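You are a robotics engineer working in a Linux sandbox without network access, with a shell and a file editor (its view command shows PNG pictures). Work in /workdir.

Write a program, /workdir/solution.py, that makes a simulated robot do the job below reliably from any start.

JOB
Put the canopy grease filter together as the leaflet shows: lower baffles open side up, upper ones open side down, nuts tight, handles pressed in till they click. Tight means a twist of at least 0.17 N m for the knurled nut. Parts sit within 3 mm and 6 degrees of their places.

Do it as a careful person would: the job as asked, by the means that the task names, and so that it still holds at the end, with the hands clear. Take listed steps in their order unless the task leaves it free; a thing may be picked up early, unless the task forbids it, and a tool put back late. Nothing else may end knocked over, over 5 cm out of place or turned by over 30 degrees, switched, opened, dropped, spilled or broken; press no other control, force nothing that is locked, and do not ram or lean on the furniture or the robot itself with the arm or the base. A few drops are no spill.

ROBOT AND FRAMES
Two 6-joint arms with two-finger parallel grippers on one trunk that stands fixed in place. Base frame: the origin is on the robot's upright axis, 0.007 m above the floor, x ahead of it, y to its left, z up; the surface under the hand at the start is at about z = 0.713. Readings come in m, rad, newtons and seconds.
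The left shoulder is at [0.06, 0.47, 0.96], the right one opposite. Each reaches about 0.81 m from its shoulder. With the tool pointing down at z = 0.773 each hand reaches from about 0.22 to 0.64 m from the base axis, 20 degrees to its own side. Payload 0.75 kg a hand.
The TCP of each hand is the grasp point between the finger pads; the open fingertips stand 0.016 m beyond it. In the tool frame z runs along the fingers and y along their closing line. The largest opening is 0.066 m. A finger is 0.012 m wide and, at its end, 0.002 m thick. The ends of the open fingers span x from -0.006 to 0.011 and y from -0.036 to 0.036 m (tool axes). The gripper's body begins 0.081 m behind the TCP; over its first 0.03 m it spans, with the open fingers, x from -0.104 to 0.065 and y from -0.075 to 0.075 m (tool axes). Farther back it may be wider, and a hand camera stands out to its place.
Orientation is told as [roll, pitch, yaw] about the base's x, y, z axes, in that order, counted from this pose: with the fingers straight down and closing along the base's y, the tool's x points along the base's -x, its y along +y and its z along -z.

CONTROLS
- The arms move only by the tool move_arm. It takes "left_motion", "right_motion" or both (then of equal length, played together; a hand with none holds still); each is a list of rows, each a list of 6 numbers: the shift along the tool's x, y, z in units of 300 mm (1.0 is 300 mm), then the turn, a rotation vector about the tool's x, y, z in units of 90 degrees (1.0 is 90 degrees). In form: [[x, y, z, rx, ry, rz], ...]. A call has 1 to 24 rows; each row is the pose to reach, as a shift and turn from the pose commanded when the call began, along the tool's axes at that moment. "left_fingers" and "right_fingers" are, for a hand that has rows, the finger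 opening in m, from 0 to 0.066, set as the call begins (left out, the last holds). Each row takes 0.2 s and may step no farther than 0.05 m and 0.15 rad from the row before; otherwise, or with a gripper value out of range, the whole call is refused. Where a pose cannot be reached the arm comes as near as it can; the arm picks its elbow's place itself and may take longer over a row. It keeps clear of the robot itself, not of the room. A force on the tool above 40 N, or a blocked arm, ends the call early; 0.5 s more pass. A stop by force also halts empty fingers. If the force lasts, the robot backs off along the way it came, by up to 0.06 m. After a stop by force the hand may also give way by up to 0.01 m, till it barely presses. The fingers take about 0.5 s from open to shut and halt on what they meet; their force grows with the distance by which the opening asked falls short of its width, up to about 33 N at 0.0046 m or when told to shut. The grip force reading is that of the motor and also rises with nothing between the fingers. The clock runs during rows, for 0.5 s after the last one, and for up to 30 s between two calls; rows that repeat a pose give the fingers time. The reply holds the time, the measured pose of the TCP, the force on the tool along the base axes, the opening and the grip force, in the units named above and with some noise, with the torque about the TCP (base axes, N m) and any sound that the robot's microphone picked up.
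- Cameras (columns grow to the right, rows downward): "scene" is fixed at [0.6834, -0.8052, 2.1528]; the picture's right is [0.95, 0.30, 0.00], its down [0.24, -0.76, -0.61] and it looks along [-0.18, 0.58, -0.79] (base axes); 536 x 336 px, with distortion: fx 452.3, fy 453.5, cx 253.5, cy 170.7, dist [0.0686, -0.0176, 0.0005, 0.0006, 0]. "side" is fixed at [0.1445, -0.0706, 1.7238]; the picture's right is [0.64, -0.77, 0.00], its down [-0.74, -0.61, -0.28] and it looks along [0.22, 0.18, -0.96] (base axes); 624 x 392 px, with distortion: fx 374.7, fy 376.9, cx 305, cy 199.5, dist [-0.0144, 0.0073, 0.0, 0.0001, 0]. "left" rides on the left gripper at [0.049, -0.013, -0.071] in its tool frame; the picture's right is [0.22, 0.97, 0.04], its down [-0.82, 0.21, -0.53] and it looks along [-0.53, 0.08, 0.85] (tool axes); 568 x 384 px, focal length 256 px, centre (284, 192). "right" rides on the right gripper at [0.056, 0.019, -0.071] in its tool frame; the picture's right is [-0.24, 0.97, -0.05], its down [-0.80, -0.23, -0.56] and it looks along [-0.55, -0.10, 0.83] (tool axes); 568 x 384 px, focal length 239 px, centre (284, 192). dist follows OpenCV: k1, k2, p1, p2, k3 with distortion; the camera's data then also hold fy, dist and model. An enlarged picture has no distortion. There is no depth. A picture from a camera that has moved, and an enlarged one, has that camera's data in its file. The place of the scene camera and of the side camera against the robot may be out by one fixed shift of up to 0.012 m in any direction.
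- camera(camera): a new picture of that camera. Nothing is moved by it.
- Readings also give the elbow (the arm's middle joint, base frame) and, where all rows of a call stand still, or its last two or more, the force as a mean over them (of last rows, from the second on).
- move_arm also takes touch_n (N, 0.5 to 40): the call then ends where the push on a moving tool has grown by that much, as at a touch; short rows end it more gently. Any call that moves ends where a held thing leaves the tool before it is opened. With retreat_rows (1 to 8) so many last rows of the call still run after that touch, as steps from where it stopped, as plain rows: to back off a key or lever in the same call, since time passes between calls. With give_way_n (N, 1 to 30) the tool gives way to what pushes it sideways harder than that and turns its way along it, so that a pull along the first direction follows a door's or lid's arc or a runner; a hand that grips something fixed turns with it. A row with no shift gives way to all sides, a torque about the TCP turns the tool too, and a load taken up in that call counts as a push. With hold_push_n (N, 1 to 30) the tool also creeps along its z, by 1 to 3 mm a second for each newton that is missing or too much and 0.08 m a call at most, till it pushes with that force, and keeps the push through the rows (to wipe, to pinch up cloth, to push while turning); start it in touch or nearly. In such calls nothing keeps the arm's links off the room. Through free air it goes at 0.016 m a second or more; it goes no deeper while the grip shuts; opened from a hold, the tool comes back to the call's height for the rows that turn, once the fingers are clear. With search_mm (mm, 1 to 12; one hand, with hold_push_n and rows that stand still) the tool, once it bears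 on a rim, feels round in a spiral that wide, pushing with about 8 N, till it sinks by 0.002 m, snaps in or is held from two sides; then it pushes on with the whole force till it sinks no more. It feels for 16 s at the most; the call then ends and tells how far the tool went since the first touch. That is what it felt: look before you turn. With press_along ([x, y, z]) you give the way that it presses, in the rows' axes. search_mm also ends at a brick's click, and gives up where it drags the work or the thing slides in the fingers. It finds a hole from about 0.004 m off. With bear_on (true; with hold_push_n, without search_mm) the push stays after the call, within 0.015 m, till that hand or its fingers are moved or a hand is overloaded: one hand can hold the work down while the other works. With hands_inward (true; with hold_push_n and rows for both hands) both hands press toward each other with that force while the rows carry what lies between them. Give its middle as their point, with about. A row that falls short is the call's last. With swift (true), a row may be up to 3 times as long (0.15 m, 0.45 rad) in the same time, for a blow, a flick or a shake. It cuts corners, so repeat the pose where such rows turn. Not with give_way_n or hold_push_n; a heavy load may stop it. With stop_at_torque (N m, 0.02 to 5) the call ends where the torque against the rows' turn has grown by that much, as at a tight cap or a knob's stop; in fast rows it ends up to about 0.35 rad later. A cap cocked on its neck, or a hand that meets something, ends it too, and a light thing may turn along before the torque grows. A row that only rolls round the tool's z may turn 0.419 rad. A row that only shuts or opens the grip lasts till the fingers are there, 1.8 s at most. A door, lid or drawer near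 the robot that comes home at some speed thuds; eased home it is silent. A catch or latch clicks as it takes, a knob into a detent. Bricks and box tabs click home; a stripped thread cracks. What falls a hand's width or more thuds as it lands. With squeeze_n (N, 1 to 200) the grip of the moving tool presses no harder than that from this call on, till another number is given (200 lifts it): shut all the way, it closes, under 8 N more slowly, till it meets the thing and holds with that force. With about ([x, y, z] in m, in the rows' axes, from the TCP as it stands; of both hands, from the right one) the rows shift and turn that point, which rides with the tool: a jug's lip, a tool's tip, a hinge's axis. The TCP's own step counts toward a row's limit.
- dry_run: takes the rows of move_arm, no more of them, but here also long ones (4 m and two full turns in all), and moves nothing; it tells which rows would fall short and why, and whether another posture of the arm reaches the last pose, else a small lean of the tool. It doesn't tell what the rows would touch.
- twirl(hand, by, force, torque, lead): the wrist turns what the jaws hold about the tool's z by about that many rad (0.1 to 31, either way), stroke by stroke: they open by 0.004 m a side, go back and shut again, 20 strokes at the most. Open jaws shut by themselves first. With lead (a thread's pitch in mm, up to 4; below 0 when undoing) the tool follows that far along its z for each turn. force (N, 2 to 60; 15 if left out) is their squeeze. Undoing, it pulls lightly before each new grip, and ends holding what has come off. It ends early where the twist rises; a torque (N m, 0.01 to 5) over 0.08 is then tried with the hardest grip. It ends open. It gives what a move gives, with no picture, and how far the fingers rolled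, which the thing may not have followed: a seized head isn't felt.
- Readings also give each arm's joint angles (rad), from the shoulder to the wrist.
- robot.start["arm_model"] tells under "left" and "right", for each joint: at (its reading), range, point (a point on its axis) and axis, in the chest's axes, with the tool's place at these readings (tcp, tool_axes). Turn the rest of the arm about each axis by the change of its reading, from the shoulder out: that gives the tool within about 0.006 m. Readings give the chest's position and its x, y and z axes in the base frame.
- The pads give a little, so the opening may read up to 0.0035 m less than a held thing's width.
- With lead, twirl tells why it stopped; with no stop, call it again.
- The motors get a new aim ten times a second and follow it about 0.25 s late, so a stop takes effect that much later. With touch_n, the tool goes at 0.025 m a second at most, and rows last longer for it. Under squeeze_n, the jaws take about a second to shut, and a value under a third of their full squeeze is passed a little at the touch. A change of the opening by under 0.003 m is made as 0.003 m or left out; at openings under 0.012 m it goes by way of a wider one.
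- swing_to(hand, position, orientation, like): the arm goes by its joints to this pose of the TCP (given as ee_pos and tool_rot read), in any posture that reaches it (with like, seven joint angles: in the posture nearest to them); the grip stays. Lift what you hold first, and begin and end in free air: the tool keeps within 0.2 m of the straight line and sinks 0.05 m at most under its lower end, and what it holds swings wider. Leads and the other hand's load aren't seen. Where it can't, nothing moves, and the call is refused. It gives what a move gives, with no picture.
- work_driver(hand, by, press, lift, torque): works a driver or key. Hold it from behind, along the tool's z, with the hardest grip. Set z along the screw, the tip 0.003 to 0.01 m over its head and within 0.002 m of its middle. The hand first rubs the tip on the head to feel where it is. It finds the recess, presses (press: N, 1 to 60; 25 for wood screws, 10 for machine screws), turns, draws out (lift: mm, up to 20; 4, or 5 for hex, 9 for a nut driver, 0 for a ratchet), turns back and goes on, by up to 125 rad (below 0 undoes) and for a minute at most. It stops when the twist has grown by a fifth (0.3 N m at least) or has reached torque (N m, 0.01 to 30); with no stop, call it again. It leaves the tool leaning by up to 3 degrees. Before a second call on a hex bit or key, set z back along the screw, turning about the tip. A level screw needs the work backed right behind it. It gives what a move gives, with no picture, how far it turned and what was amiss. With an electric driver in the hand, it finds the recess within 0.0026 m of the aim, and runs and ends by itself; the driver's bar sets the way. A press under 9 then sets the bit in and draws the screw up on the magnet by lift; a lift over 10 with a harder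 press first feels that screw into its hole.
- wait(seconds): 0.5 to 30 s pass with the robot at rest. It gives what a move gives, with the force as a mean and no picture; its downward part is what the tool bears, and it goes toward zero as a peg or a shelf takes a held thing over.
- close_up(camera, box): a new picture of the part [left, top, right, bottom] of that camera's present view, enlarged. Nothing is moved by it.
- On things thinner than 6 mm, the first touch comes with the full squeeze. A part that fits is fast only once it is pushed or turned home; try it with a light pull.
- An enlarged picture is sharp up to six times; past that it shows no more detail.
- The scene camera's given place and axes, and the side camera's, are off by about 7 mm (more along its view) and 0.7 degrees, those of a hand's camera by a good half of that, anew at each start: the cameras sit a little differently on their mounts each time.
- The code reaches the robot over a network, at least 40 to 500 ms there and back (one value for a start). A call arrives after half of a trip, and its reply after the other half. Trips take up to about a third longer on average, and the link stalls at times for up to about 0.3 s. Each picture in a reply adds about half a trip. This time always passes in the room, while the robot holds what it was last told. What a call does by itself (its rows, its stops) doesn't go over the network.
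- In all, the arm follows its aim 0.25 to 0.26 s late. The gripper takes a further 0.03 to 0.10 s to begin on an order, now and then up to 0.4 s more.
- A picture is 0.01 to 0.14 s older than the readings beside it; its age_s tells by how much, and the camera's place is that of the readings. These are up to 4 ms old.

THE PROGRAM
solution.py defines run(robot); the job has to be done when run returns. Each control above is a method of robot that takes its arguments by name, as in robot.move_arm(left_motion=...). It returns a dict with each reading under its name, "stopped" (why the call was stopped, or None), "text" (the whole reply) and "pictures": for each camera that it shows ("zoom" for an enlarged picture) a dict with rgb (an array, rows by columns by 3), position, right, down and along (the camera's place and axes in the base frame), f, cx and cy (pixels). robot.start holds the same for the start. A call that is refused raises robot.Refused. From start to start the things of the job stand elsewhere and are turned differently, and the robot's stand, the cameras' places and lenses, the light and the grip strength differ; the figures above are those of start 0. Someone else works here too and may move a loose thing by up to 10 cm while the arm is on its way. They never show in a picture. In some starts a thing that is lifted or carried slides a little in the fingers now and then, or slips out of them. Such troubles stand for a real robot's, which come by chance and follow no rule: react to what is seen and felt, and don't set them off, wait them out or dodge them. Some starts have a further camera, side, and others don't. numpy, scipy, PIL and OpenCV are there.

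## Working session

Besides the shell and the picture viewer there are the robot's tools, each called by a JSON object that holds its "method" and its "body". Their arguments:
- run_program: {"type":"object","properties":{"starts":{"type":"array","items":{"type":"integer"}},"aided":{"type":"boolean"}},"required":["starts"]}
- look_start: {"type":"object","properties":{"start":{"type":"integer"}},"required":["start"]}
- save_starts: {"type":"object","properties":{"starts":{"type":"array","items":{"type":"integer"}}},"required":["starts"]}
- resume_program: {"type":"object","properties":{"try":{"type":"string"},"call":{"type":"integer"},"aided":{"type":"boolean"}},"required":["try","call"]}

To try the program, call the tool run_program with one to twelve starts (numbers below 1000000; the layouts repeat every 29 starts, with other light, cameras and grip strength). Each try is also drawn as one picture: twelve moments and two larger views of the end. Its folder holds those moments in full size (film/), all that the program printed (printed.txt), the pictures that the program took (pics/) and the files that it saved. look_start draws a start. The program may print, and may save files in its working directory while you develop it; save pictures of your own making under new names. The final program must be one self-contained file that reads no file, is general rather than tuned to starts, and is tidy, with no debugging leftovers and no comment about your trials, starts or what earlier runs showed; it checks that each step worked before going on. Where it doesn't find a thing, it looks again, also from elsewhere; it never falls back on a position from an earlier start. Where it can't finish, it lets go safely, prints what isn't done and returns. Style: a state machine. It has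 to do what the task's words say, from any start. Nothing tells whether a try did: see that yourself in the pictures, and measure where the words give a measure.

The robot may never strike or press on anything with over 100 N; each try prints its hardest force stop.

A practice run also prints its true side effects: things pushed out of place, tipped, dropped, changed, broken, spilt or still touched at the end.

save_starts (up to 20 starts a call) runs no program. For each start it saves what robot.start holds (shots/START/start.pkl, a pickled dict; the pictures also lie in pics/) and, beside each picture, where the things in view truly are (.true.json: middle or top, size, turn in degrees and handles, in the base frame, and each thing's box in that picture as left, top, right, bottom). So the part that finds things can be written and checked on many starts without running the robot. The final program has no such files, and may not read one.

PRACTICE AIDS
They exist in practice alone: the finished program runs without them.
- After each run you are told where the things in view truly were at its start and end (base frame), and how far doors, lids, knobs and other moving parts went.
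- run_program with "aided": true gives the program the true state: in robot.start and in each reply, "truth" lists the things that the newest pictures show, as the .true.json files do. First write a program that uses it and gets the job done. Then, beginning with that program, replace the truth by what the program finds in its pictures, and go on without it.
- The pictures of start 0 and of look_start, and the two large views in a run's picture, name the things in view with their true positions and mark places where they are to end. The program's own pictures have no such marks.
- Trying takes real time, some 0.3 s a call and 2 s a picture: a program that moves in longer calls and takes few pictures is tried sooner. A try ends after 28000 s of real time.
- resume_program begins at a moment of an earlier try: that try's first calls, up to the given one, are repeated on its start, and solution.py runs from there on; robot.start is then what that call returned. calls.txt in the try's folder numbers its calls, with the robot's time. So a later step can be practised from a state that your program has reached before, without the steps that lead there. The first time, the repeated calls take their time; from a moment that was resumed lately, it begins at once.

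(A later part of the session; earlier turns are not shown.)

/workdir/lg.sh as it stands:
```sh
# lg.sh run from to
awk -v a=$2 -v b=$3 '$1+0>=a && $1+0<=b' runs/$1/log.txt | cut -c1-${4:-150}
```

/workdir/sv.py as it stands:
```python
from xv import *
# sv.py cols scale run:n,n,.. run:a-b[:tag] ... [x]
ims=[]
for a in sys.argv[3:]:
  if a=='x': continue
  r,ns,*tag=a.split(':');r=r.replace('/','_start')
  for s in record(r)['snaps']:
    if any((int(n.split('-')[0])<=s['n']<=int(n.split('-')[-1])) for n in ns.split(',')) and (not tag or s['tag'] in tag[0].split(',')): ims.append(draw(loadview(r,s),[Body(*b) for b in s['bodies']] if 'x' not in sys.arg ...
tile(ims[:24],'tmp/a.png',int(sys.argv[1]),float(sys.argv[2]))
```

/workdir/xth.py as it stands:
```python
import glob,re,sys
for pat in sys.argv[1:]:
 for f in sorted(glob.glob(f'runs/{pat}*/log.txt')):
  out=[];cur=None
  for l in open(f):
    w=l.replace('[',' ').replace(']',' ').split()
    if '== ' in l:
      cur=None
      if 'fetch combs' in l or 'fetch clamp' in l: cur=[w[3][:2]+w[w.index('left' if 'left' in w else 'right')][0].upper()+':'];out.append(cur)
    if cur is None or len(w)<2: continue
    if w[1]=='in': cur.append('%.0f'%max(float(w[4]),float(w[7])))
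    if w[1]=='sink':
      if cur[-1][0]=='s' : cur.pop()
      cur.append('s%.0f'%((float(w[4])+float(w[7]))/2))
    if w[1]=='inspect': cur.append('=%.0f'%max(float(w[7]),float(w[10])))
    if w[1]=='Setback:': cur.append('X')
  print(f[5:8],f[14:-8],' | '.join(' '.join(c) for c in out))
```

```bash
cd /workdir && cat src/55_table.py; cat dev_head.py dev_tail.py e0.py
```

```text
WORK_LOW, WORK_HIGH, ROUGH_LEVEL = np.array([0.15, -0.47]), np.array([0.8, 0.72]), 0.72
SHOULDER = np.array([0.06, 0.47, 0.96])
KIT = {"comb": 2, "block": 1, "handle": 2, "strip": 2, "baffle": 9, "nut": 4}
LEAST_LIKENESS = {"comb": 0.5, "block": 0.5, "handle": 0.57, "strip": 0.58, "baffle": 0.6, "nut": 0.64}
STANCES = {"baffle": [np.eye(4), UPSIDE_DOWN],
           "handle": [pose([0, 0, 10 * MM]), pose([0, 0, 5.7 * MM], rot_x(np.pi / 2)),
                      pose([0, 0, 11.5 * MM], rot_x(np.pi / 2))]}


def fallen_stances(kind):
    """The ways in which a part may lie on other things."""
    length = 2 * SHAPES[kind].high[0] / MM
    rolls = (0, 30, -30, 60, -60, 90, -90, 150, -150, 180)[:6 if kind in ("strip", "block") else None]
    return [resting(kind, rot_y(np.arctan2(rise, length)) @ rot_x(roll * DEG), low * MM) for roll in rolls
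            for low in range(0, 50, 7) for rise in (0, 7, 14, 22, 30, 40, 52, 66) if low + rise / 2 < 50]


class Table:
    """What lies where: the frame, the loose parts, and the fitted parts with their seats in the frame."""

    def __init__(self, frame):
        self.frame, self.level, self.parts, self.fitted = frame, frame.pose[2, 3], [], {}
        self.wall = pose([0, 0.59, 0])
        self.leaflet = pose([0.58, 0.2, 0], rot_z(-np.pi / 2))
        self.area = None

    @property
    def assembly(self):
        return [self.frame, *self.fitted]

    @property
    def bodies(self):
        return self.assembly + self.parts

    def of_kind(self, kind):
        return [part for part in self.parts if part.kind == kind]

    def missing(self, kind):
        return KIT[kind] - sum(body.kind == kind for body in self.bodies)

    def set_frame(self, place):
        self.frame.pose = pose([*place[:2, 3], self.level], rot_z(heading(place)))
        for part, seat in self.fitted.items():
            part.pose = self.frame.pose @ seat

    def beside_frame(self, points):
        """How far points lie beside the frame, seen from above; below zero over it."""
        return (np.abs(apply(inv(self.frame.pose), points)) - self.frame.shape.high)[..., :2].max(-1)

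    def way_round(self, start, end):
        """The corners by which to go round the frame instead of over it."""
        corners = apply(self.frame.pose, np.array([(-1, -1, 0), (1, -1, 0), (1, 1, 0), (-1, 1, 0)]) * (self.frame.shape.high + 0.025))
        ways = [list(way) for count in range(4) for way in itertools.permutations(corners, count)]

        def cost(way):
            points = np.linspace([start, *way], [*way, end], 30)
            risk = 1 + 8 * (self.beside_frame(points) < 0.012).mean(0)
            return (risk * norm((points[-1] - points[0])[:, :2])).sum()

        return min(ways, key=cost)

    def overlaps(self, body, others, least=6 * MM):
        return any(min(other.distance(body.core).min(), 1 if other is self.frame else body.distance(other.core).min())
                   < (MM if "handle" in (body.kind, other.kind) else least) for other in others)

    def lies_flat(self, part):
        return abs(part.bottom - self.level) < 3 * MM and np.abs(part.pose[2, :3]).max() > 0.9995

    def near(self, body):
        """The bodies that may hide some of this one."""
        return [other for other in self.bodies if other is not body and other.distance(body.core).min() < 45 * MM]

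    def try_out(self, views, body, doubt, tries=0):
        """Fits a body that may lie about there; tells how like it the best views look."""
        best, others = best_views(views, body), self.near(body)
        if len(best) < min(len(views), 2):
            return 0
        shown, unknown = [tinted(view, body.kind) for view in best], Unknown(body, doubt, body.middle)
        if tries:
            unknown.move(hunt(shown, [body], unknown, others, tries)[0])
        fit(shown, [body], [unknown], others, (3, 2, 1.2) if doubt[0, 0] > MM ** 2 else (2, 1.2), 6.0)
        if body.kind == "handle":
            fit(best, [body], [unknown], others, (2, 1.2), 6.0)
        return likeness(best, body, others)

    def lying(self, kind, evidence, views):
        """Parts of a kind that may lie as they were laid out, and how like them the views look."""
        bodies = [Body(kind, place) for stance in STANCES.get(kind, [np.eye(4)])
                  for _, place in evidence.matches(Body(kind, raised(stance, self.level)), 3 * self.missing(kind) + 8)]
        play = (3, [10, 5, 5]) if kind == "handle" else ([3, 3, 0.6], [0.2, 0.2, 2])
        return [(self.try_out(views, body, spread(*play, body.pose[:3, :3])), body, 6 * MM) for body in bodies
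                if not self.overlaps(body, self.bodies) and (self.area is None or self.room(body.core).min() > -10 * MM)]

    def fallen(self, kind, evidence, views):
        """The same for parts that may lie anyhow."""
        matches = [match for stance in fallen_stances(kind) for match in evidence.matches(Body(kind, raised(stance, self.level)), 2)]
        bodies = []
        for merit, place in sorted(matches, key=lambda match: -match[0]):
            body = Body(kind, place)
            if (merit > 0.2 and len(bodies) < 24 and self.room(body.middle) > -10 * MM
                    and sum(norm(body.middle - other.middle) < 10 * MM for other in bodies) < 8):
                bodies.append(body)
        found = [(self.try_out(views, body, spread(3, [10, 5, 5], body.pose[:3, :3])) - 0.03, body, MM) for body in bodies]
        return [item for item in found if item[1].bottom > self.level - 6 * MM and not self.overlaps(item[1], self.assembly, MM)]

    def handles(self, views, low, high):
        """Handles that may lie anyhow where the views are blue, and how like them the views look."""
        if self.area is not None:
            low, high = np.clip([low, high], self.area.min(0) - 0.08, self.area.max(0) + 0.08)
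        cell, corner = 4 * MM, np.r_[low, self.level]
        points = corner + cell * np.moveaxis(np.indices((np.r_[high - low, 0.09] / cell + 1).astype(int)), 0, -1)
        volume = blue_share(views, points.reshape(-1, 3)).reshape(points.shape[:3]) ** 2
        volume[volume > 0.05] *= self.distance(points[volume > 0.05], room=False) > 2 * MM
        bodies = [Body("handle", place) for place in handles_in(volume * (self.room(points) > -5 * MM), corner, cell, 14)]
        found = [(self.try_out(views, body, spread(3, [10, 5, 5], body.pose[:3, :3])) - 0.03, body, MM) for body in bodies]
        return [item for item in found if item[1].bottom > self.level - 6 * MM
                and np.median(self.distance(apply(item[1].pose, SPINE), room=False)) > 3 * MM]

    def yellow_spots(self, views, low, high):
        """The places, on the table or on things, where a nut may lie by its colour."""
        points = np.concatenate([grid(low, high, self.level + height * MM, 3 * MM) for height in range(9, 60, 8)])
        support = np.minimum(points[:, 2] - self.level, self.distance(points - 8 * MM * UP, room=False))
        points = points[(self.room(points) > 7 * MM) & (support < 10 * MM)]
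        merits = yellowness(views, points, [body for body in self.bodies if body.kind == "nut"])
        for _ in range(2 * self.missing("nut") + 3):
            if merits.max(initial=0) > 0.02:
                spot = points[merits.argmax()]
                DEV['merit'] = merits.max()  #dev
                near = norm((points - spot) * [1, 1, 0.6]) < 17 * MM
                yield np.average(points, 0, merits ** 2 * near * (points[:, 2] == spot[2]))
                merits[near] = 0

    def nuts(self, views, low, high):
        """Nuts in all the ways in which they may lie at yellow spots, and how like them the views look."""
        found = []
        for spot in self.yellow_spots(views, low, high):
            lying = spot[2] < self.level + 20 * MM
            leaning = self.distance(spot[None], room=False)[0] < 14 * MM
            for tilt in range(0, 181, 30):
                for rotation in rot_z(np.arange(0, 360, 30 if tilt % 180 else 360) * DEG) @ rot_x(tilt * DEG):
                    body = Body("nut", pose([*spot[:2], self.level]) @ resting("nut", rotation))
                    aloft = Body("nut", shifted(body.pose, spot - body.middle))
                    body.merit = aloft.merit = DEV['merit']  #dev
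                    if lying and tilt % 90 == 0:
                        found.append((self.try_out(views, body, spread([3, 3, 1], [0.3, 0.3, 12]), 300), body, MM))
                    if leaning:
                        found.append((self.try_out(views, aloft, spread(3, 10)) - 0.1, aloft, MM))
        return found

    def find(self, views, low, high, anyhow=False, guesses=(), caution=0.0):
        """Adds the parts still missing that the views show between these corners, or as guessed."""
        @functools.cache
        def evidence(tint):
            shown = [tinted(view, tint) for view in views]
            return Evidence([unexplained(view, self.bodies) for view in shown] if anyhow and not tint else shown, low, high, self.level)

        for kind in filter(self.missing, KIT):
            found = [(self.try_out(views, body, spread([0.7, 0.4, 1], [0.5, 0.7, 0.15], body.pose[:3, :3])), body, MM) for body in map(copy.copy, guesses) if body.kind == kind]
            if found: print('guesses', np.sort([f[0] for f in found])[::-1][:6])  #dev
            edges = evidence(kind if kind == "handle" else None)
            found += self.lying(kind, edges, views)
            if anyhow:
                by_colour = {"nut": self.nuts, "handle": self.handles}.get(kind)
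                found += by_colour(views, low, high) if by_colour else self.fallen(kind, edges, views)
            if kind == "nut":
                found = [(share + nut_bonus(views, nut), nut, least) for share, nut, least in found if share > 0.5]
            DEV['found'] = found  #dev
            out, missing = [], self.missing(kind)  #dev
            for share, body, least in sorted(found, key=lambda item: -item[0]):
                if not self.overlaps(body, self.parts, least): out.append('%.2f' % share + ('/%.2f' % body.merit if hasattr(body, 'merit') else ''))  #dev
                if share > LEAST_LIKENESS[kind] + caution and self.missing(kind) and not self.overlaps(body, self.parts, least):
                    self.parts.append(body)
                    if anyhow: print('found', kind, (body.middle - self.level * UP) / MM, round(heading(body.pose) / DEG), body.pose[2, :3])  #dev
            print(kind, *out[:missing], '|', *out[missing:missing + 1])  #dev

    def confirm(self, part, views):
        """Refines where a part lies; tells whether it is there at all."""
        before, others = part.pose, self.near(part)
        doubt = spread([2.5, 2.5, 0.6], [0.3, 0.3, 1.5]) if self.lies_flat(part) else spread([2, 2, 1], [1, 0.5, 2], part.pose[:3, :3])
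        locate([tinted(view, part.kind) for view in views], [part], Unknown(part, doubt, part.middle), others, 500)
        if part.kind == "handle":
            fit(views, [part], [Unknown(part, doubt / 4, part.middle)], others, (2, 1, 0.7))
        share = likeness(views, part, others)
        if len(views) == 1 or share < .6: print('confirm', part.kind, round(share, 2), step_between(before, part.pose) / SC)  #dev
        if share < 0.45:
            part.pose = before
        return share >= 0.45

    def follow_frame(self, views):
        """Finds the frame anew, if the views show it."""
        best = best_views(views, self.frame, 4)
        if not best or coverage(best, self.frame.skin).mean() < 0.7:
            return
        results, places = [], [self.frame.pose]
        for place in places:
            self.set_frame(place)
            share, _ = locate(best, self.assembly, Unknown(self.assembly, spread([6, 6, 0.5], [0.1, 0.1, 3])), self.parts)
            results.append((share, self.frame.pose))
            if share < 0.45 and len(places) == 1:
                matches = Evidence(views, WORK_LOW, WORK_HIGH, self.level).matches(Body("frame", pose(self.level * UP)), 4)
                places += [place for _, place in matches]
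        share, place = max(results, key=lambda result: result[0])
        print('follow', round(share, 2), step_between(places[0], place) / SC)  #dev
        self.set_frame(place if share > 0.4 else places[0])

    def update(self, views, low, high, guesses, caution=0.0):
        """Drops the parts that the views no longer show at their places, and seeks all that are missing."""
        self.follow_frame(views)
        for part in list(self.parts):
            if coverage(views, part.core).min() > 0.6 and not self.confirm(part, best_views(views, part)):
                self.parts.remove(part)
        self.find(views, low, high, True, guesses, caution)

    def check_face(self, views, baffle):
        """Corrects which way up a baffle lies, by all views of it so far; tells how sure that is."""
        if abs(baffle.pose[2, 2]) < 0.9:
            return 9
        for view in best_views(views, baffle, 10):
            baffle.reliefs[view.pose.tobytes()] = relief(view, baffle, self.near(baffle))
        votes = sum(np.clip((value - 0.1) / 0.06, -1.5, 1) for value in baffle.reliefs.values() if value is not None)
        if votes and (votes > 0) != baffle.upright:
            print('flip', baffle.middle, np.array([v for v in baffle.reliefs.values() if v]))  #dev
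            baffle.pose = baffle.pose @ UPSIDE_DOWN
            doubt = spread([6, 1, 0.5], [0.2, 0.2, 0.5], baffle.pose[:3, :3])
            locate(best_views(views, baffle), [baffle], Unknown(baffle, doubt), self.near(baffle))
        return abs(votes)

    def shows_collar(self, view, nut):
        """Whether a close view shows a collar on top of this nut."""
        turned = Body("nut", flipped(nut) if nut.upright else nut.pose)
        share, _ = locate([view], [turned], Unknown(turned, spread([1.5, 1.5, 1], 0.3), turned.middle), tries=500)
        outline = Outline(view, turned, gap=2.0)
        support = outline.support()[np.abs(norm(outline.local[:, :2]) - COLLAR * MM) < MM]
        return support.sum() > (1.24 - share) * len(support)

    def find_bounds(self, views):
        """Finds the foot of the wall on the left and that of the leaflet behind the parts."""
        corners = np.concatenate([body.corners for body in self.bodies])
        line = Body("line", pose(self.level * UP), Shape([box((-205, 205), (0, 0.3), (0, 0.3))], spacing=4 * MM))

        def foot(low, high, way, play):
            for _, place in Evidence(views, low, high, self.level).matches(line, 40):
                turned = wrap(heading(place) - way, np.pi)
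                place = pose(place[:3, 3], rot_z(way + turned))
                x, y, _ = apply(inv(place), corners).T
                if abs(turned) < play and -0.12 < y[np.abs(x) < 0.17].max(initial=-1) < 6 * MM:
                    yield place

        x, y, _ = self.frame.pose[:3, 3]
        self.wall = next(foot((0.15, corners[:, 1].max() - 0.05), (0.9, 0.9), 0, 0.35), pose([0, corners[:, 1].max(), 0]))
        across = heading(self.wall) - np.pi / 2
        self.leaflet = next((place for place in foot((x + 0.12, -0.15), (0.9, 0.6), across, 0.07) if abs(place[1, 3] - y) < 0.13),
                            pose([corners[np.abs(corners[:, 1] - y) < 0.17, 0].max(), y, 0], rot_z(across)))
        corners = np.r_[corners, apply(self.leaflet, [(-0.35, -0.005, 0), (0.35, -0.005, 0)])]
        self.area = cv2.convexHull(np.float32(corners[:, :2]))[:, 0]
        print("bounds", [(v[:2, 3], round(heading(v) / DEG)) for v in (self.wall, self.leaflet)])  #dev

    def inside(self, point):
        """How far a point lies within the part of the table on which the kit was laid out."""
        return cv2.pointPolygonTest(self.area, tuple(point[:2].tolist()), True)

    def room(self, points):
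        """How far points stay from the wall, the leaning leaflet, and the robot's own base plate and shoulders."""
        wall = -apply(inv(self.wall), points)[..., 1]
        local = apply(inv(self.leaflet), points)
        leaflet = np.maximum(np.abs(local[..., 0]) - 0.22, 0.6 * (points[..., 2] - self.level) - 0.8 * local[..., 1])
        plate = np.maximum(points[..., 0] - 0.175, points[..., 2] - 0.86)
        shoulder = np.hypot(points[..., 0] - SHOULDER[0], np.abs(points[..., 1]) - SHOULDER[1]) - 0.075
        return np.minimum(np.minimum(wall, leaflet), np.minimum(plate, shoulder))

    def distance(self, points, ignore=(), room=True):
        """How far points stay from the room and all things in it, up to 25 mm."""
        result = np.minimum(self.room(points) + (not room), 25 * MM)
        x, y, z = np.moveaxis(points, -1, 0)
        for body in self.bodies:
            if body not in ignore:
                low, high = body.corners.min(0) - 25 * MM, body.corners.max(0) + 25 * MM
                near = (z < high[2]) & (y > low[1]) & (y < high[1]) & (x > low[0]) & (x < high[0])
                if near.any():
                    result[near] = np.minimum(result[near], body.distance(points[near]))
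        return result

    def clearance(self, places, opening, ignore=()):
        """How much room a hand has at each of these poses; it needs more, the farther from its fingertips."""
        if len(places) > 1000:
            return np.concatenate([self.clearance(half, opening, ignore) for half in np.array_split(places, 2)])
        points = carried(places, HULL + opening * HULL_OPENING)
        above_table = np.where(HULL_OPENING[:, 1] == 0, points[..., 2] - self.level, 1)
        return (np.minimum(self.distance(points, ignore), above_table) - 0.04 * (TIP[2] - HULL[:, 2])).min(-1)

    def free_spots(self, part, up, count=40000):
        """Poses at which the part, with this direction of it upright, would lie clear of all else; and by how much.
        Where room is scarce it may stick out a little from where the kit was laid out."""
        cell, low = 2 * MM, self.area.min(0) - 0.2
        lying, found = Body(part.kind, resting(part.kind, righting(up))), []
        for overhang in (0, 0, 0, 10 * MM, 20 * MM, 20 * MM, 30 * MM, 30 * MM):
            free = np.zeros(((np.ptp(self.area, axis=0) + 0.4) / cell).astype(int)[::-1], np.uint8)
            cv2.fillConvexPoly(free, np.int32((self.area - low) / cell), 1)
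            cv2.polylines(free, [np.int32((self.area - low) / cell)], True, 1, 1 + int(2 * overhang / cell))
            for body in self.bodies:
                if body is not part and body not in part.riders:
                    cv2.fillConvexPoly(free, cv2.convexHull(np.int32((body.corners[:, :2] - low) / cell)), 0)
            spots = np.c_[RANDOM.uniform(self.area.min(0), self.area.max(0), (count, 2)), np.full(count, self.level)]
            places = pose(spots, rot_z(RANDOM.uniform(-np.pi, np.pi, count)))
            distances = cv2.distanceTransform(free, cv2.DIST_L2, 3) * cell
            for points in (lying.corners, np.r_[lying.skin, lying.core]):
                points = carried(places, points)
                column, row = np.moveaxis((points[..., :2] - low) / cell, -1, 0).astype(int)
                room = np.minimum(distances[row, column], self.room(points)).min(1)
                places, room = places[room > 5 * MM], room[room > 5 * MM]
            found.append((places @ lying.pose, room))
            if sum(len(room) for _, room in found) > 200:
                break
        return map(np.concatenate, zip(*found))
import os
os.environ['OPENBLAS_NUM_THREADS'] = '1'
import builtins, pickle, time, traceback
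import numpy as np
np.set_printoptions(precision=2, suppress=True, linewidth=200)
SC = np.array([.001] * 3 + [np.pi / 180] * 3)
DEV = dict(n=0, log=None, view=None, bodies=lambda: [], snaps=[], calls=[])
def print(*a):
    if DEV['log'] is None: return builtins.print(*a)
    builtins.print(DEV['n'], *a, file=DEV['log'], flush=True)


class Proxy:
    def __init__(s, robot):
        DEV['robot'] = robot
    def __getattr__(s, name):
        if name.startswith('__'): raise AttributeError(name)
        f = getattr(DEV['robot'], name)
        if name in ('start', 'Refused'): return f
        def call(**kw):
            snap()
            r = f(**kw); DEV['n'] += 1
            DEV['calls'].append((DEV['n'], name, kw, {k: v for k, v in r.items() if k != 'pictures'}))
            extra = [l for l in r['text'].split('\n')[1:] if not l.startswith(('left_', 'right_', 'chest', 't:', 'left joint', 'right joint'))]
            if name != 'close_up' and (r['stopped'] or 'heard' in r): print('  <', name, (r['stopped'] or '')[:75], r.get('heard', ''))
            return r
        return call
_close_up = close_up
def close_up(*a):
    DEV['view'] = v = _close_up(*a); v.n = DEV['n']; return v
def snap():
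    v = DEV['view']
    if v is not None:
        DEV['snaps'].append(dict(n=v.n, pose=v.pose, free=np.packbits(v.free[::4, ::4], 1), cam=v.arm.name if hasattr(v, 'arm') else 'fixed', bodies=[(b.kind, b.pose) for b in DEV['bodies']()], tag=DEV.get('tag')))
    DEV['view'] = None
def dump():
    pickle.dump(dict(snaps=DEV['snaps'], calls=DEV['calls'], data=DEV.get('data')), open('rec.pkl', 'wb'))
def run(robot):
    DEV['log'] = open('log.txt', 'w'); t = time.time()
    try: main(Proxy(robot))
    except Exception:
        print(traceback.format_exc()); builtins.print(traceback.format_exc()[-350:])
    snap(); dump(); builtins.print('calls', DEV['n'], 'real', int(time.time() - t), 'cpu', int(time.process_time()))
RESUME = None
def checkpoint(J, state):
    J.views = []
    for a in J.arms: a.masks = {}; a.lens.rgb = a.lens.tone = None
    keep = [(b, b.shape) for b in J.table.bodies]
    for b, _ in keep: b.shape = None
    os.makedirs('ck', exist_ok=True)
    class P(pickle.Pickler):
        def persistent_id(s, o):
            if isinstance(o, type) and o.__name__ in globals() and globals()[o.__name__] is o and o.__module__ == Job.__module__: return o.__name__
    import gzip
    P(gzip.open('ck/%d.pkl' % (DEV['n'] + DEV.get('n0', 0)), 'wb', 1)).dump((J, state.__name__))
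    for b, s in keep: b.shape = s
def restore(f):
    import gzip
    class U(pickle.Unpickler):
        def persistent_load(s, n): return type('S', (), dict(__new__=lambda c, *a: object.__new__(c))) if n == 'Step' else globals()[n]
    J, name = U(gzip.open(f)).load()
    for b in J.table.bodies + [J.part or J.table.frame]: b.shape = SHAPES[b.kind]; b.__dict__.setdefault('reliefs', {}); b.__dict__.setdefault('clicked', False)
    J.__dict__.setdefault('misses', [])
    DEV['J'] = J
    J.step = next((s for s in STEPS if len(J.free_seats(s))), None)
    for a in J.arms: a.__dict__.setdefault('last_load', None)
    DEV['bodies'] = lambda: J.table.bodies; DEV['n0'] = int(f.split('/')[-1][:-4])
    return J, getattr(J, name)
def begin(robot):
    if robot.start['t'] > 1: return restore(open('/workdir/resume.txt').read().strip())
    J = DEV['J'] = Job(robot); return J, J.prepare
def st(arm, t=''):
    r = arm.reply; n = arm.name
    print(t, 'tip', apply(inv(DEV['J'].table.frame.pose) @ arm.pose, [0, 0, .016]) / MM, 'F', r[n + '_ft_force'], 'T', r[n + '_wrist_torque'], 'w', r[n + '_grip_width'], r[n + '_grip_force'], 'roll', round(arm.readings[5], 2))
def begin(robot):
    if robot.start['t'] > 1:
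        best = None
        for f in open('/workdir/resume.txt').read().split():
            J, s = restore(f)
            d = sum(norm(a.forward(a.readings)[:3, 3] - robot.start[a.name + '_ee_pos']) for a in J.arms)
            if best is None or d < best[0]: best = d, f
        print('resume', best)
        return restore(best[1])
    J = DEV['J'] = Job(robot); return J, J.prepare
def loosen_test(J, arm, nut, seat, friction):
    if not DEV.get('loosen'): return
    DEV['loosen'] -= 1
    J.regrip_nut(arm, nut, seat, 0.8 * TIP[0])
    for sign, count in ((1, 30), (-1, 8)):
        T = []; q = arm.joints[5]
        for k in range(count):
            arm.roll(0.05 if sign > 0 else -0.02); T.append((arm.twist, arm.joints[5] - q))
        print('test', sign, np.array(T).T)
    J.pull_tight(arm, friction)
```

```bash
cd /workdir && cat g.sh lp.sh; cat runs/054_start157/printed.txt; sh g.sh 054/157 545 660 | cut -c1-200
```

```text
# g.sh 047/118 from to [exclude] [width]
sh lg.sh $(echo $1 | sed 's/\//_start/') $2 $3 | sed 's/np.float64//g;s/\(\.[0-9][0-9]\)[0-9]*/\1/g;s/  */ /g;s/\[ /[/g;s/ \]/]/g' | grep -E -v "^[0-9]* (frame|side|follow|${4:-zzz})" | cut -c1-${5:-130}
# lp.sh run/start [pattern] : compact log
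grep -E "${2:-==|pins|Setback|<|inspect|Not done|put tog}" runs/$(echo $1 | sed 's/\//_start/')/log.txt | sed 's/np.float64//g;s/\(\.[0-9]\)[0-9]*/\1/g;s/  */ /g;s/\[ /[/g;s/ \]/]/g' | cut -c1-${3:-150}
399 DROP baffle; 492 strip does not lie in its seat; 516 DROP strip; 573 fingers don't get round the block; 645 and can get at the strip; 1136 handle's pins don't find their holes
FITTED 19
calls 1254 real 2942 cpu 167
548 load [0.8 0.8] 0 [0.2 -0.08 -2.31 0.45 -0.23 0.06]
552 lower [-1.52 10.95 3.24 4.9 -2.93 -3.33] [-1.48 0.24 12.46 -0.84 0.24 12.2] 1.1
553 load [0.82 0.76] 0 [-0.11 0.01 -0.03 0.02 -0.05 -0.02]
553 in [-1.68 0.22 12.09 -0.61 0.22 12.2]
554 sink [-0.28 0.45 4.95 0.82 0.44 3.32] 1.3
565 perch [0. -0.11 -0.1 -0.28 -0.46 -0.4 -0.17]
565 inspect strip 0.81 0 [0.19 0.69 0.16 0.53 0.69 0.12] -0.8
565 == drag strip [0.53 0.13] inf
565 == clear block 5.49
567 confirm block 0.91 [-0.31 -0.09 0.19 0.13 0.01 0.11]
573 missed [2.81 -1.09 8.6 -0.5 -0.7 -0.22] 12.4
573 Setback: the fingers don't get round the block
587 review 0.05 5
587 guesses [0.54]
587 found block [580.65 214.07 4.46] -89 [0. 0. 1.]
587 block 0.79 | 0.70
587 == drag strip [0.53 0.13] inf
587 == drag block [0.58 0.21] 1.38
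589 confirm block 0.9 [0.48 -0.25 0.01 -0. -0.01 0.09]
595 dragged [20. 10. 0.] [12.67 3.27 -7.14] 13.8
606 review 0.05 5
606 confirm handle 0.27 [6.49 2.64 0.35 -0.02 0.02 -2.45]
606 guesses [0.26]
606 found block [582.91 216.05 4.74] 86 [-0. -0. 1.]
606 block 0.78 | 0.32
606 found handle [568.53 216.1 15.82] 87 [0.01 1. 0.04]
606 handle 0.81 | 0.21
606 == drag strip [0.53 0.13] inf
606 == drag block [0.58 0.22] inf
606 == clear handle 4.01
608 confirm handle 0.72 [1.09 0.05 -0.49 -0.13 0.36 -0.1]
613 take left handle room 3.2 (1, array([0.83, 0.48])) (1, array([0.84, 0.52])) w 10.9 5.0 [-0.28 -0.61 0.43 -0.14 0.07 -0.18]
615 load [0.57 0.61] 0 [-0.01 0.73 0.66 1.8 0.72 0.71]
615 spot 600 4.25 [0.54 0.43]
617 load [0.79 0.73] 0 [0.11 0.05 -0.12 0.01 0.02 -0.04]
630 review 0.05 5
630 guesses [0.85]
630 found handle [533.44 438.46 4.46] -167 [0. 1. -0.01]
630 handle 0.88 | 0.22
630 == drag strip [0.53 0.13] inf
630 == clear block 3.28
632 confirm block 0.95 [-0.3 -0.05 0.16 0.07 0.02 0.08]
638 take left block room 1.9 (3, array([0.83, 0.24])) (0, array([0.52, 0.26])) w 59.3 3.2 [-0.38 -0.41 -0.24 -0.07 0.17 0.]
640 load [0.66 0.59] 0 [-0.3 -0.05 -0.13 -0.07 0.06 0.02]
640 spot 600 0.95 [0.59 0.51]
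642 load [0.92] 0 [-0.02 0.02 -0.13 0. 0.05 0.01]
645 == drag strip [0.53 0.13] inf
645 Setback: no hand can get at the strip
645 == drag strip [0.53 0.13] 5.98
648 confirm strip 0.92 [-0.28 -0.55 -0.33 0.19 -0.03 0.08]
654 dragged [50. 30. 0.] [46.5 22.52 -0.03] 11.9
```

```bash
cd /workdir && sh g.sh 054/157 1040 1254 | cut -c1-200
```

```text
1044 nut 0.81 [0.44 -0.87 1.11] [0.07 -0.46 0.9]
1048 < move_arm stopped in row 14 (left hand): the torque grew by the amount asked; the com 
1051 nut 0.77 [0.46 -0.92 0.55] [0.08 -0.48 0.4]
1065 tight [0.16 0.15 0.08 0.05 0.02 0.13 0.2 0.27 0.22 0.24 0.31] 0.05 0.02
1067 == fetch handles 3.34 left [0.53 0.44] [35. 0.3 1.11] [0. -0.78 -0.63]
1069 confirm handle 0.81 [-0.06 -0.5 -1.25 -0.01 -0.05 0.02]
1074 take left handle room 9.2 (1, array([1.48, 0.04])) (1, array([1.84, 2.09])) w 10.9 8.3 [1.47 -0.61 1.7 -0.02 -0.41 -0.15]
1076 load [0.57 0.7] 0 [-0.11 -0.18 1.83 -0.26 1.26 -1.25]
1082 pins [0.66 0.69] [-0.89 -0.71 -0.39 -0.3 -0.51 1.85] [-1.91 -1.65 6.98 -1.98 1.36 6.31]
1088 pins [0.68 0.71] [-0.34 -0.42 -0.55 0.07 0.99 -0.47] [-0.94 2.85 0.23 -0.95 2.51 -0.57]
1094 pins [0.69 0.7] [0.82 1.27 1.22 1.07 -0.54 -0.43] [2.5 -0.82 0.54 2.5 -0.64 0.85]
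1100 pins [0.67 0.69] [-0.2 -0.26 -0.94 -0.13 1.04 -0.11] [-0.81 -0.38 -0.15 -0.83 -0.27 -1.68]
1106 pins [0.66 0.68] [-0.58 -0.63 -0.04 -0.65 -0.29 0.32] [-0.45 -2.49 0.25 -0.45 -2.41 0.29]
1112 pins [0.7 0.72] [-0.08 -0.25 0.27 0.63 -0.65 0.12] [-1.21 0.84 -1.39 -1.21 0.74 -0.64]
1118 pins [0.73 0.72] [-0. 0.02 -0.3 -0.22 0.29 0.07] [1.33 1.09 0.29 1.32 -0.26 -0.35]
1124 pins [0.72 0.73] [-0.35 -0.46 -0.18 -0.36 0.09 0.21] [-1.45 -0.41 -1.15 -1.45 0.16 -1.43]
1130 pins [0.7 0.71] [0.02 0.37 0.39 -0.26 0.58 -0.24] [1.6 -1.54 0.27 1.58 -0.42 -0.66]
1136 pins [0.71 0.71] [0.03 0.19 0.02 0.4 0.32 -0.28] [-0.19 1.31 0.19 -0.21 0.06 -0.58]
1136 Setback: the handle's pins don't find their holes
1137 spot 600 0.89 [0.35 0.42]
1141 load [0.48 0.67] 0 [1.04 1.84 0.3 -0.68 -1.39 1.19]
1157 review 0.05 5
1157 guesses [0.86 0. 0. 0. 0. 0.]
1157 found handle [352.33 427.29 4.96] -169 [-0. 1. -0.02]
1157 handle 0.88 | 0.26
1157 == fetch handles 3.78 left [0.35 0.43] [35. 0.3 1.11] [0. -0.78 -0.63]
1160 confirm handle 0.81 [-0.46 -0.23 -1.53 -0.01 -0.08 -0.07]
1163 take left handle room 7.3 (0, array([0.46, 0.06])) (0, array([1.23, 2.14])) w 10.9 10.5 [1.6 -1.22 2. -0.25 -0.32 -0.1]
1165 load [0.69 0.7] 0 [-0.15 -0.2 0.44 -1.02 0.67 -0.62]
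1170 pins [0.72 0.72] [0.08 0.01 0.24 0.03 -0.16 0.25] [-5.11 2.11 11.04 -5.12 1.46 10.44]
1176 pins [0.73 0.73] [-0.31 -0.32 -0.09 0.64 0.02 0.12] [0.06 -0.15 -0.69 0.06 -0.3 -0.76]
1184 inspect handle 0.71 0 [-0.16 -0.14 1.48 -0.4 -0.14 0.94] 0.7
1186 confirm handle 0.77 [1.82 -1.18 -1.43 -0.32 -3.5 -0.21]
1190 take left handle room 15.8 (0, array([0.39, 2.5])) (1, array([0.64, 0.96])) w 11.2 6.1 [0.09 0.07 0.67 -0.12 -0.06 0.27]
1191 False tip [-84.49 -4.84 60.88] F [-0.6, -1.9, 12.5] T [0.33, 0.41, -0.08] w 0.01 33.0 roll 0.75
1192 < move_arm snap
1192 True tip [-84.73 -4.77 59.97] F [-0.7, -1.3, 13.3] T [0.47, 0.6, -0.03] w 0.01 33.2 roll 0.74
1195 == fetch handles 0.0 left [0.6 0.53] [0. 0. 18.] [0. 0. -1.]
1198 confirm handle 0.84 [-2.21 -0.08 -0.71 -0.18 0.18 0.11]
1203 take left handle room 15.8 (0, array([1.76, 1.8])) (2, array([0.79, 0.1])) w 10.9 0.1 [0.62 -0.26 0.49 0.11 -0.22 0.22]
1205 load [0.8 0.78] 0 [0.88 0.24 0.05 0. 0.01 -0.04]
1208 pins [0.73 0.79] [-2.42 -0.07 2. 0.7 0.14 0.15] [-0.01 -0.46 16.2 -0.01 -0.16 16.52]
1214 pins [0.74 0.75] [-0.2 -0.18 -0.15 -0.49 -0.09 0.17] [-1.81 -0.48 0.69 -1.81 -0.61 0.47]
1220 pins [0.74 0.73] [-0.01 -0.1 0.05 -0.18 0.01 0.09] [2. 0.23 0.92 2. 0.06 1.03]
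1226 pins [0.74 0.73] [0.09 0.01 -0.15 -0.1 -0.1 0.01] [-1.79 0.1 0.81 -1.79 0.08 0.61]
1232 pins [0.74 0.74] [0.12 -0.07 0.01 -0.18 -0.12 -0.04] [1.05 0.06 -2.17 1.05 0.48 -1.91]
1233 False tip [85.18 5.19 64.26] F [2.2, -1.6, 1.3] T [0.09, 0.23, 0.0] w 0.01 32.9 roll -2.08
1234 False tip [85.03 5.08 61.33] F [-5.9, 3.4, 5.6] T [-0.21, -0.31, 0.0] w 0.01 32.6 roll -2.09
1235 False tip [84.93 5.08 61.33] F [-4.0, 1.8, 6.4] T [-0.1, 0.0, 0.0] w 0.01 33.6 roll -2.09
1236 False tip [85.13 4.99 61.23] F [-3.5, 1.5, 9.8] T [-0.01, 0.17, 0.02] w 0.01 33.5 roll -2.09
1237 False tip [85.47 4.78 61.14] F [-2.7, 1.8, 12.1] T [0.09, 0.3, -0.07] w 0.01 33.6 roll -2.08
1238 False tip [85.73 4.51 60.83] F [-0.6, 1.7, 19.5] T [0.15, 0.51, -0.04] w 0.01 33.2 roll -2.08
1239 < move_arm snap
1239 True tip [85.28 4.98 59.71] F [-1.6, 1.5, 22.4] T [0.19, 0.55, 0.01] w 0.01 32.8 roll -2.08
1253 inspect nut 0.78 0 [-0.12 0.09 -0.21 -0.12 0.09 -0.21] 0.3
1253 inspect nut 0.76 0 [-0.17 0.2 -0.87 -0.17 0.2 -0.87] 0.1
1253 inspect nut 0.72 0 [0.03 0.12 -0.4 0.03 0.12 -0.4] -0.4
1253 inspect nut 0.76 0 [-0.1 0.04 -0.36 -0.1 0.04 -0.36] -0.0
1253 inspect handle 0.74 0 [-0.31 0.17 0.6 -0.29 0.17 0.26] -0.4
1253 inspect handle 0.75 0 [0.08 0.97 1.09 0.04 0.97 -0.] 0.1
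1254 The filter is put together.
```

```bash
cd /workdir && cat runs/054_start152/printed.txt; sh g.sh 054/152 1115 1200 | cut -c1-200; python xth.py 051 054 | tail -50
```

```text
178 DROP baffle; 287 DROP nut; 305 fingers don't get round the nut; 333 DROP comb; 609 strip does not lie in its seat; 1151 handle does not lie in its seat; 1244 handle can't be taken that way; 1271 e is no part left for the handles; 1361 e is no part left for the handles
FITTED 19
calls 1434 real 3637 cpu 277
1118 take left handle room 12.2 (0, array([1.47, 1.97])) (1, array([2.59, 2.37])) w 11.0 9.3 [2.25 -0.08 2.18 0.25 -0.47 -0.19]
1121 load [0.64 0.73] 0 [-0.7 -0.74 0.71 0.17 1.36 -1.17]
1125 pins [0.74 0.73] [-0. 0.43 -0.4 0.31 -0.7 1.37] [-0.71 1.73 6.83 -0.72 3.15 6.98]
1131 pins [0.72 0.72] [-0.18 -0.22 -0.11 -0.2 -0.08 0.12] [-0.64 -1.82 0.06 -0.65 -1.13 0.05]
1137 pins [0.74 0.75] [0.04 0.08 -0.04 -0.35 -0.12 0.13] [0.5 0.9 -0.8 0.5 0.72 -0.69]
1143 pins [0.76] [-0.07 -0.08 -0.18 0.02 -0.09 -0.01] [-0.22 -0.55 -0.91 -0.22 -0.76 -0.7]
1151 inspect handle 0.35 0 [0.85 1.62 2.57 0.07 1.62 2.86] 3.2
1151 Setback: the handle does not lie in its seat
1161 review 0.05 5
1161 guesses [0.54 0.5 0.5 0.5 0.49 0.49]
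1161 handle 0.54 | 0.50
1171 review 0.13 10
1171 guesses [0.54 0.51 0.51 0.5 0.5 0.49]
1171 handle 0.54 | 0.51
1186 review 0.25 16
1186 guesses [0.54 0.5 0.5 0.5 0.5 0.49]
1186 handle 0.54 | 0.50
051 145 coL: X | coL: 34 31 s12 =0 | coR: 32 30 s4 =0 | clL: 16 12 s3 =0 | clL: 18 18 17 12 s2 =0
051 146 coR: | coL: 36 29 s25 =0 | coR: | coL: X | coL: 36 36 31 s25 =0 | clL: 15 9 s1 =0 | clL: 14 13 s4 =0
051 148 coR: 34 34 30 s5 =-0 | coR: | coL: 30 s8 =0 | clL: 12 s2 =-0 | clL: 11 s5 =0
051 149 coR: 35 28 s9 =0 | coR: X | coR: | coR: | coL: 33 33 33 33 32 33 32 30 s6 =0 | clL: 13 s5 =0 | clL: 10 s2 =0
051 150 coR: | coL: 29 s5 =0 | coR: | coL: X | coL: 36 36 36 31 s6 =0 | clL: 17 17 11 s2 =0 | clL: 12 s5 =0
051 151 coR: 31 s9 =-0 | coR: | coL: 30 s5 =0 | clL: 13 s2 =0 | clL: 16 12 s5 =0
051 153 coR: X | coR: | coL: 30 s24 =0 | coR: | coL: 31 s6 =0 | clL: 11 s3 =0 | clL: 18 18 17 12 s2 =0
051 156 coL: 30 s8 =0 | coR: 29 s24 =0 | clL: 12 s4 =-0 | clL: 13 s5 =0
051 158 coR: | coL: 30 s6 =0 | coR: | coL: 29 s5 =0 | clL: X | clL: 13 s2 =0 | clL: 12 s1 =-0
051 159 coR: 30 s4 =0 | coR: | coL: X | coL: 34 26 s18 =0 | clL: 13 s4 =0 | clL: 15 11 s6 =0
054 147 coR: | coL: 30 s4 =0 | coR: | coL: 32 30 s5 =0 | clL: 11 s2 =0 | clL: 12 s2 =0
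054 152 coR: X | coR: 26 s6 =0 | coR: | coL: 34 30 s23 =0 | clL: 16 16 7 s1 =0 | clL: 15 12 s5 =5 X | clL: 11 s1 =0
054 154 coR: | coL: 31 s24 =0 | coR: | coL: 35 35 35 29 s6 =0 | clL: 18 19 19 19 19 20 12 s3 =0 | clL: 11 s4 =0
054 155 coR: | coL: 30 s4 =0 | coR: | coL: 30 s5 =0 | clL: 16 11 s3 =0 | clL: 14 12 s4 =6 X | clL: 12 s1 =0
054 157 coR: | coL: 31 s5 =0 | coR: | coL: 36 29 s6 =0 | clL: 16 13 s6 =5 X | clL: X | clL: 12 s4 =0 | clL: 14 13 s3 =0
054 160 coR: 31 s23 =-0 | coR: | coL: 29 s6 =0 | clL: 18 19 10 s7 =0 | clL: 14 14 13 s4 =0
054 161 coR: 34 33 33 35 33 36 28 s7 =0 | coR: | coL: 30 s12 =-0 | clL: 13 s2 =0 | clL: 12 s3 =0
054 162 coR: | coL: 31 s7 =0 | coR: | coL: 36 36 36 36 33 30 s7 =0 | clL: 12 s2 =0 | clL: 11 s1 =5 X =0
054 163 coR: | coL: 31 s7 =0 | coR: | coL: 34 35 35 35 35 35 35 35 35 35 35 X | coL: 30 s6 =0 | clL: 13 s1 =0 | clL: 11 s1 =0
054 164 coR: | coL: 33 31 s5 =0 | coR: 28 s23 =-0 | clL: 11 s6 =0 | clL: 13 s6 =0
```

```bash
cd /workdir && cat runs/054_start163/printed.txt; grep -n "fetch combs" runs/054_start163/log.txt | cut -c1-160; sh g.sh 054/163 215 300 "load" | cut -c1-200
```

```text
376 comb does not go on
FITTED 19
calls 1042 real 2642 cpu 84
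104:248 == fetch combs 4.78 right [ 0.51 -0.11] [0. 0. 8.] [-0.57  0.   -0.82]
110:263 == fetch combs 2.48 left [ 0.4 -0. ] [ 0.  0. 12.] [-0.17  0.   -0.98]
128:295 == fetch combs 4.78 right [ 0.34 -0.24] [0. 0. 8.] [ 0.57 -0.   -0.82]
134:312 == fetch combs 2.47 left [ 0.35 -0.05] [ 0.  0. 12.] [-0.17  0.   -0.98]
191:395 == fetch combs 2.21 left [0.4  0.01] [ 0.  0. 12.] [ 0.  0. -1.]
215 take right baffle room 11.9 (1, array([1.96, 0.64])) (0, array([1.02, 0.76])) w 29.2 2.8 [0.64 1.77 1. 0.21 0. 0.09]
217 spot 600 1.87 [0.35 -0.04]
223 == fetch lower baffles 1.13 left [0.35 -0.04] [0. 0. 9.] [-0.17 0. -0.98]
227 confirm baffle 0.83 [1.84 -2.59 -0.31 0.02 -0.1 -0.23]
231 take left baffle room 15.8 (0, array([1.31, 1.88])) (1, array([1.52, 0.91])) w 29.2 0.5 [0.62 -0.6 0.08 -0.16 -0.25 -0.36]
239 lower (2, array([0.92, 1.35])) [3.24 -0.44 3.99 3.25 0.22 1.7] 4.2
240 in [3.92 -1.78 5.52 3.99 0.4 0.76]
248 perch [0. -0.19 -0.18 -0.19 -0.19 -0.21 -0.21]
248 inspect baffle 0.64 0 [0.04 -0.23 -0.15 0.04 -0.13 -0.13] 0.8
248 == fetch combs 4.78 right [0.51 -0.11] [0. 0. 8.] [-0.57 0. -0.82]
251 confirm comb 0.86 [-1.22 1.21 -1.36 -0.22 0.38 0.08]
255 take right comb room 15.8 (1, array([0.71, 0.35])) (0, array([0.71, 0.7])) w 17.3 3.0 [1.73 0.32 -0.59 0.08 -0.27 0.13]
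257 spot 600 3.22 [0.4 0.]
263 == fetch combs 2.48 left [0.4 -0.] [0. 0. 12.] [-0.17 0. -0.98]
268 confirm comb 0.86 [1.53 -3.18 -0.75 -0.16 -0.08 -0.31]
272 take left comb room 15.8 (0, array([1.56, 2.22])) (1, array([0.65, 0.26])) w 17.0 2.6 [-0.78 -0.21 0.22 0.04 -0.03 -0.03]
282 lower [0.54 3.94 1.42 0.08 -5.39 0.11] [0.27 0.7 31.46 -0.07 0.7 30.5] 3.4
283 in [0.7 0.12 30.87 0.3 0.12 30.68]
284 sink [0.35 0.73 20.57 0.31 0.73 19.84] 2.6
285 sink [0.19 0.17 13.78 0.49 0.17 13.73] 2.6
286 sink [0.14 0.19 6.51 0.69 0.19 6.57] 2.8
295 perch [0. -0.15 -0.17 -0.29 -0.31 -0.32 -0.4]
295 inspect comb 0.78 0 [0.65 0.12 0.1 0.58 0.12 0.09] -0.6
295 == fetch combs 4.78 right [0.34 -0.24] [0. 0. 8.] [0.57 -0. -0.82]
298 confirm comb 0.86 [0.37 -0.02 -1.18 -0.26 -0.34 -0.01]
```

```bash
cd /workdir && sh lg.sh 054_start163 320 377 | sed 's/np.float64//g;s/\(\.[0-9][0-9]\)[0-9]*/\1/g;s/  */ /g;s/\[ /[/g;s/ \]/]/g' | cut -c1-170 | head -60; python sv.py 3 1.0 054/163:320-345
```

```text
320 take left comb room 15.8 (0, array([1.87, 2.77])) (1, array([0.94, 0.06])) w 17.0 3.2 [-0.37 0.82 0.08 0.17 0.22 0.24]
322 load [0.82 0.76] 0 [0.27 -0.37 0.31 0.07 -0.32 0.01]
324 frame 0.74 1136 [-0.62 -0.52 0.81 -0. -0.07 -0.05] [-0.1 0.12 0.77 0.03 -0.05 0.05] [0.79 470.]
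326 load [0.76 0.7] 0 [0.05 0.08 0.03 0.19 -0.03 -0.07]
326 frame 0.69 970 [1.25 -0.5 -1.02 0.03 -0.02 0.27] [-0.07 0.19 0.07 -0. 0.07 -0.13] [0.8 202.]
330 lower [0.16 -0.73 1.68 0.71 -4.18 2.64] [1.31 -0.01 32.86 0.75 -0.01 32.91] 8.7
331 load [0.78 0.73] 0 [0.09 0.03 0.02 0.18 -0.29 0.05]
331 in [1.48 -0.51 32.15 1.2 -0.5 34.03]
332 lower [0.16 -0.73 1.68 0.71 -4.18 2.64] [0.98 0.47 29.5 0.51 0.47 29.12] -2.2
333 load [0.74 0.75] 0 [0.58 0.06 -0.05 0.38 -2.32 0.21]
333 in [1.16 -0.42 23.85 1.26 -0.2 34.91]
336 frame 0.7 1072 [-1.14 0.12 0.66 0.02 -0.18 -0.21] [-0.05 0.04 0.81 -0.01 -0.03 0.07] [0.81 389.]
338 load [0.82 0.76] 0 [-0.01 -0. 0.02 0. 0.01 0.01]
338 frame 0.71 1072 [1.92 -0.45 -1.43 0. -0.02 0.22] [0.08 -0.13 -0.23 -0.02 -0.02 0.17] [0.83 225.]
342 lower [3.49 2.3 -2.78 -2.92 -2.44 4.19] [1. -1.06 33.96 -0.04 -1.06 34.62] 12.5
343 load [0.83 0.77] 0 [0.02 0. 0.03 0.03 -0.04 0.01]
343 in [1.48 -1.5 33.72 0.47 -1.5 35.1]
344 lower [3.49 2.3 -2.78 -2.92 -2.44 4.19] [0.87 -1. 34.3 0.02 -1. 34.6] 6.1
345 load [0.82 0.76] 0 [0.04 0. 0.05 0.02 -0.1 0.02]
345 in [1.48 -1.46 34.04 0.49 -1.46 35.15]
346 lower [3.49 2.3 -2.78 -2.92 -2.44 4.19] [0.81 -0.94 34.7 0.01 -0.94 34.13] 7.8
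347 load [0.83 0.77] 0 [0.05 0.01 0.16 0.05 -0.24 -0.]
347 in [1.46 -1.28 34.17 0.35 -1.28 35.2]
350 frame 0.71 1098 [-1.95 0.79 0.46 -0.03 -0.21 -0.49] [-0.18 0.01 0.99 -0.03 -0.01 0.04] [0.81 440.]
352 load [0.82 0.76] 0 [0.03 -0.03 0.02 -0.06 -0.15 -0.]
352 frame 0.71 1010 [2.09 -0.59 -1.39 -0.03 -0.07 0.23] [0.16 -0.03 0.18 -0.01 -0.14 0.11] [0.75 189.]
356 lower [0.25 1.94 -0.6 1.03 -4.77 -3.69] [1.49 -1.75 33.31 1.17 -1.74 35.53] 10.2
357 load [0.83 0.78] 0 [-0.11 0.03 -0.06 0.01 0.36 -0.03]
357 in [2.26 -2.01 33.59 1.49 -2. 34.8]
358 lower [0.25 1.94 -0.6 1.03 -4.77 -3.69] [0.9 -0.72 34.64 1.12 -0.72 34.03] 2.6
359 load [0.83 0.77] 0 [0.06 -0. 0.1 0.02 -0.14 -0.]
359 in [1.17 -1.2 34.05 1.22 -1.2 34.61]
360 lower [0.25 1.94 -0.6 1.03 -4.77 -3.69] [1.49 -0.77 34.77 1.31 -0.77 34.] 4.1
361 load [0.82 0.76] 0 [0.04 0. 0.06 -0. -0.16 0.04]
361 in [1.7 -1.21 34.07 1.62 -1.21 34.75]
364 frame 0.69 1067 [-1.75 0.58 0.58 -0.01 -0.17 -0.41] [-0.04 0.05 1.14 -0.03 -0.03 0.09] [0.8 397.]
366 load [0.82 0.76] 0 [0.01 -0.03 0.02 -0.05 -0.08 0.]
366 frame 0.7 1020 [1.71 -0.64 -1.59 0.01 -0.05 0.2] [0.17 0.13 0.39 0.01 -0.17 0.11] [0.79 202.]
370 lower [1.67 -1.21 -1.31 -0.09 3.59 3.1] [0.92 -1.08 33. 0.9 -1.07 34.59] 10.0
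371 load [0.83 0.77] 0 [-0.05 0.02 -0. 0.02 0.16 -0.03]
371 in [1.49 -1.31 33.26 0.79 -1.31 34.52]
372 lower [1.67 -1.21 -1.31 -0.09 3.59 3.1] [1.18 -0.96 33.87 1.48 -0.96 33.85] 4.8
373 load [0.83 0.77] 0 [0.04 -0. 0.09 0.05 -0.13 -0.]
373 in [1.86 -1.29 33.85 1.65 -1.29 34.83]
374 lower [1.67 -1.21 -1.31 -0.09 3.59 3.1] [0.89 -1.05 33.72 2.47 -1.05 34.32] -0.5
375 load [0.83 0.76] 0 [0. 0.02 0.12 -0. 0.04 0.04]
375 in [1.6 -1.69 33.65 2.87 -1.68 34.74]
376 Setback: the comb does not go on
377 spot 252 0.8 [0.39 0.01]
```

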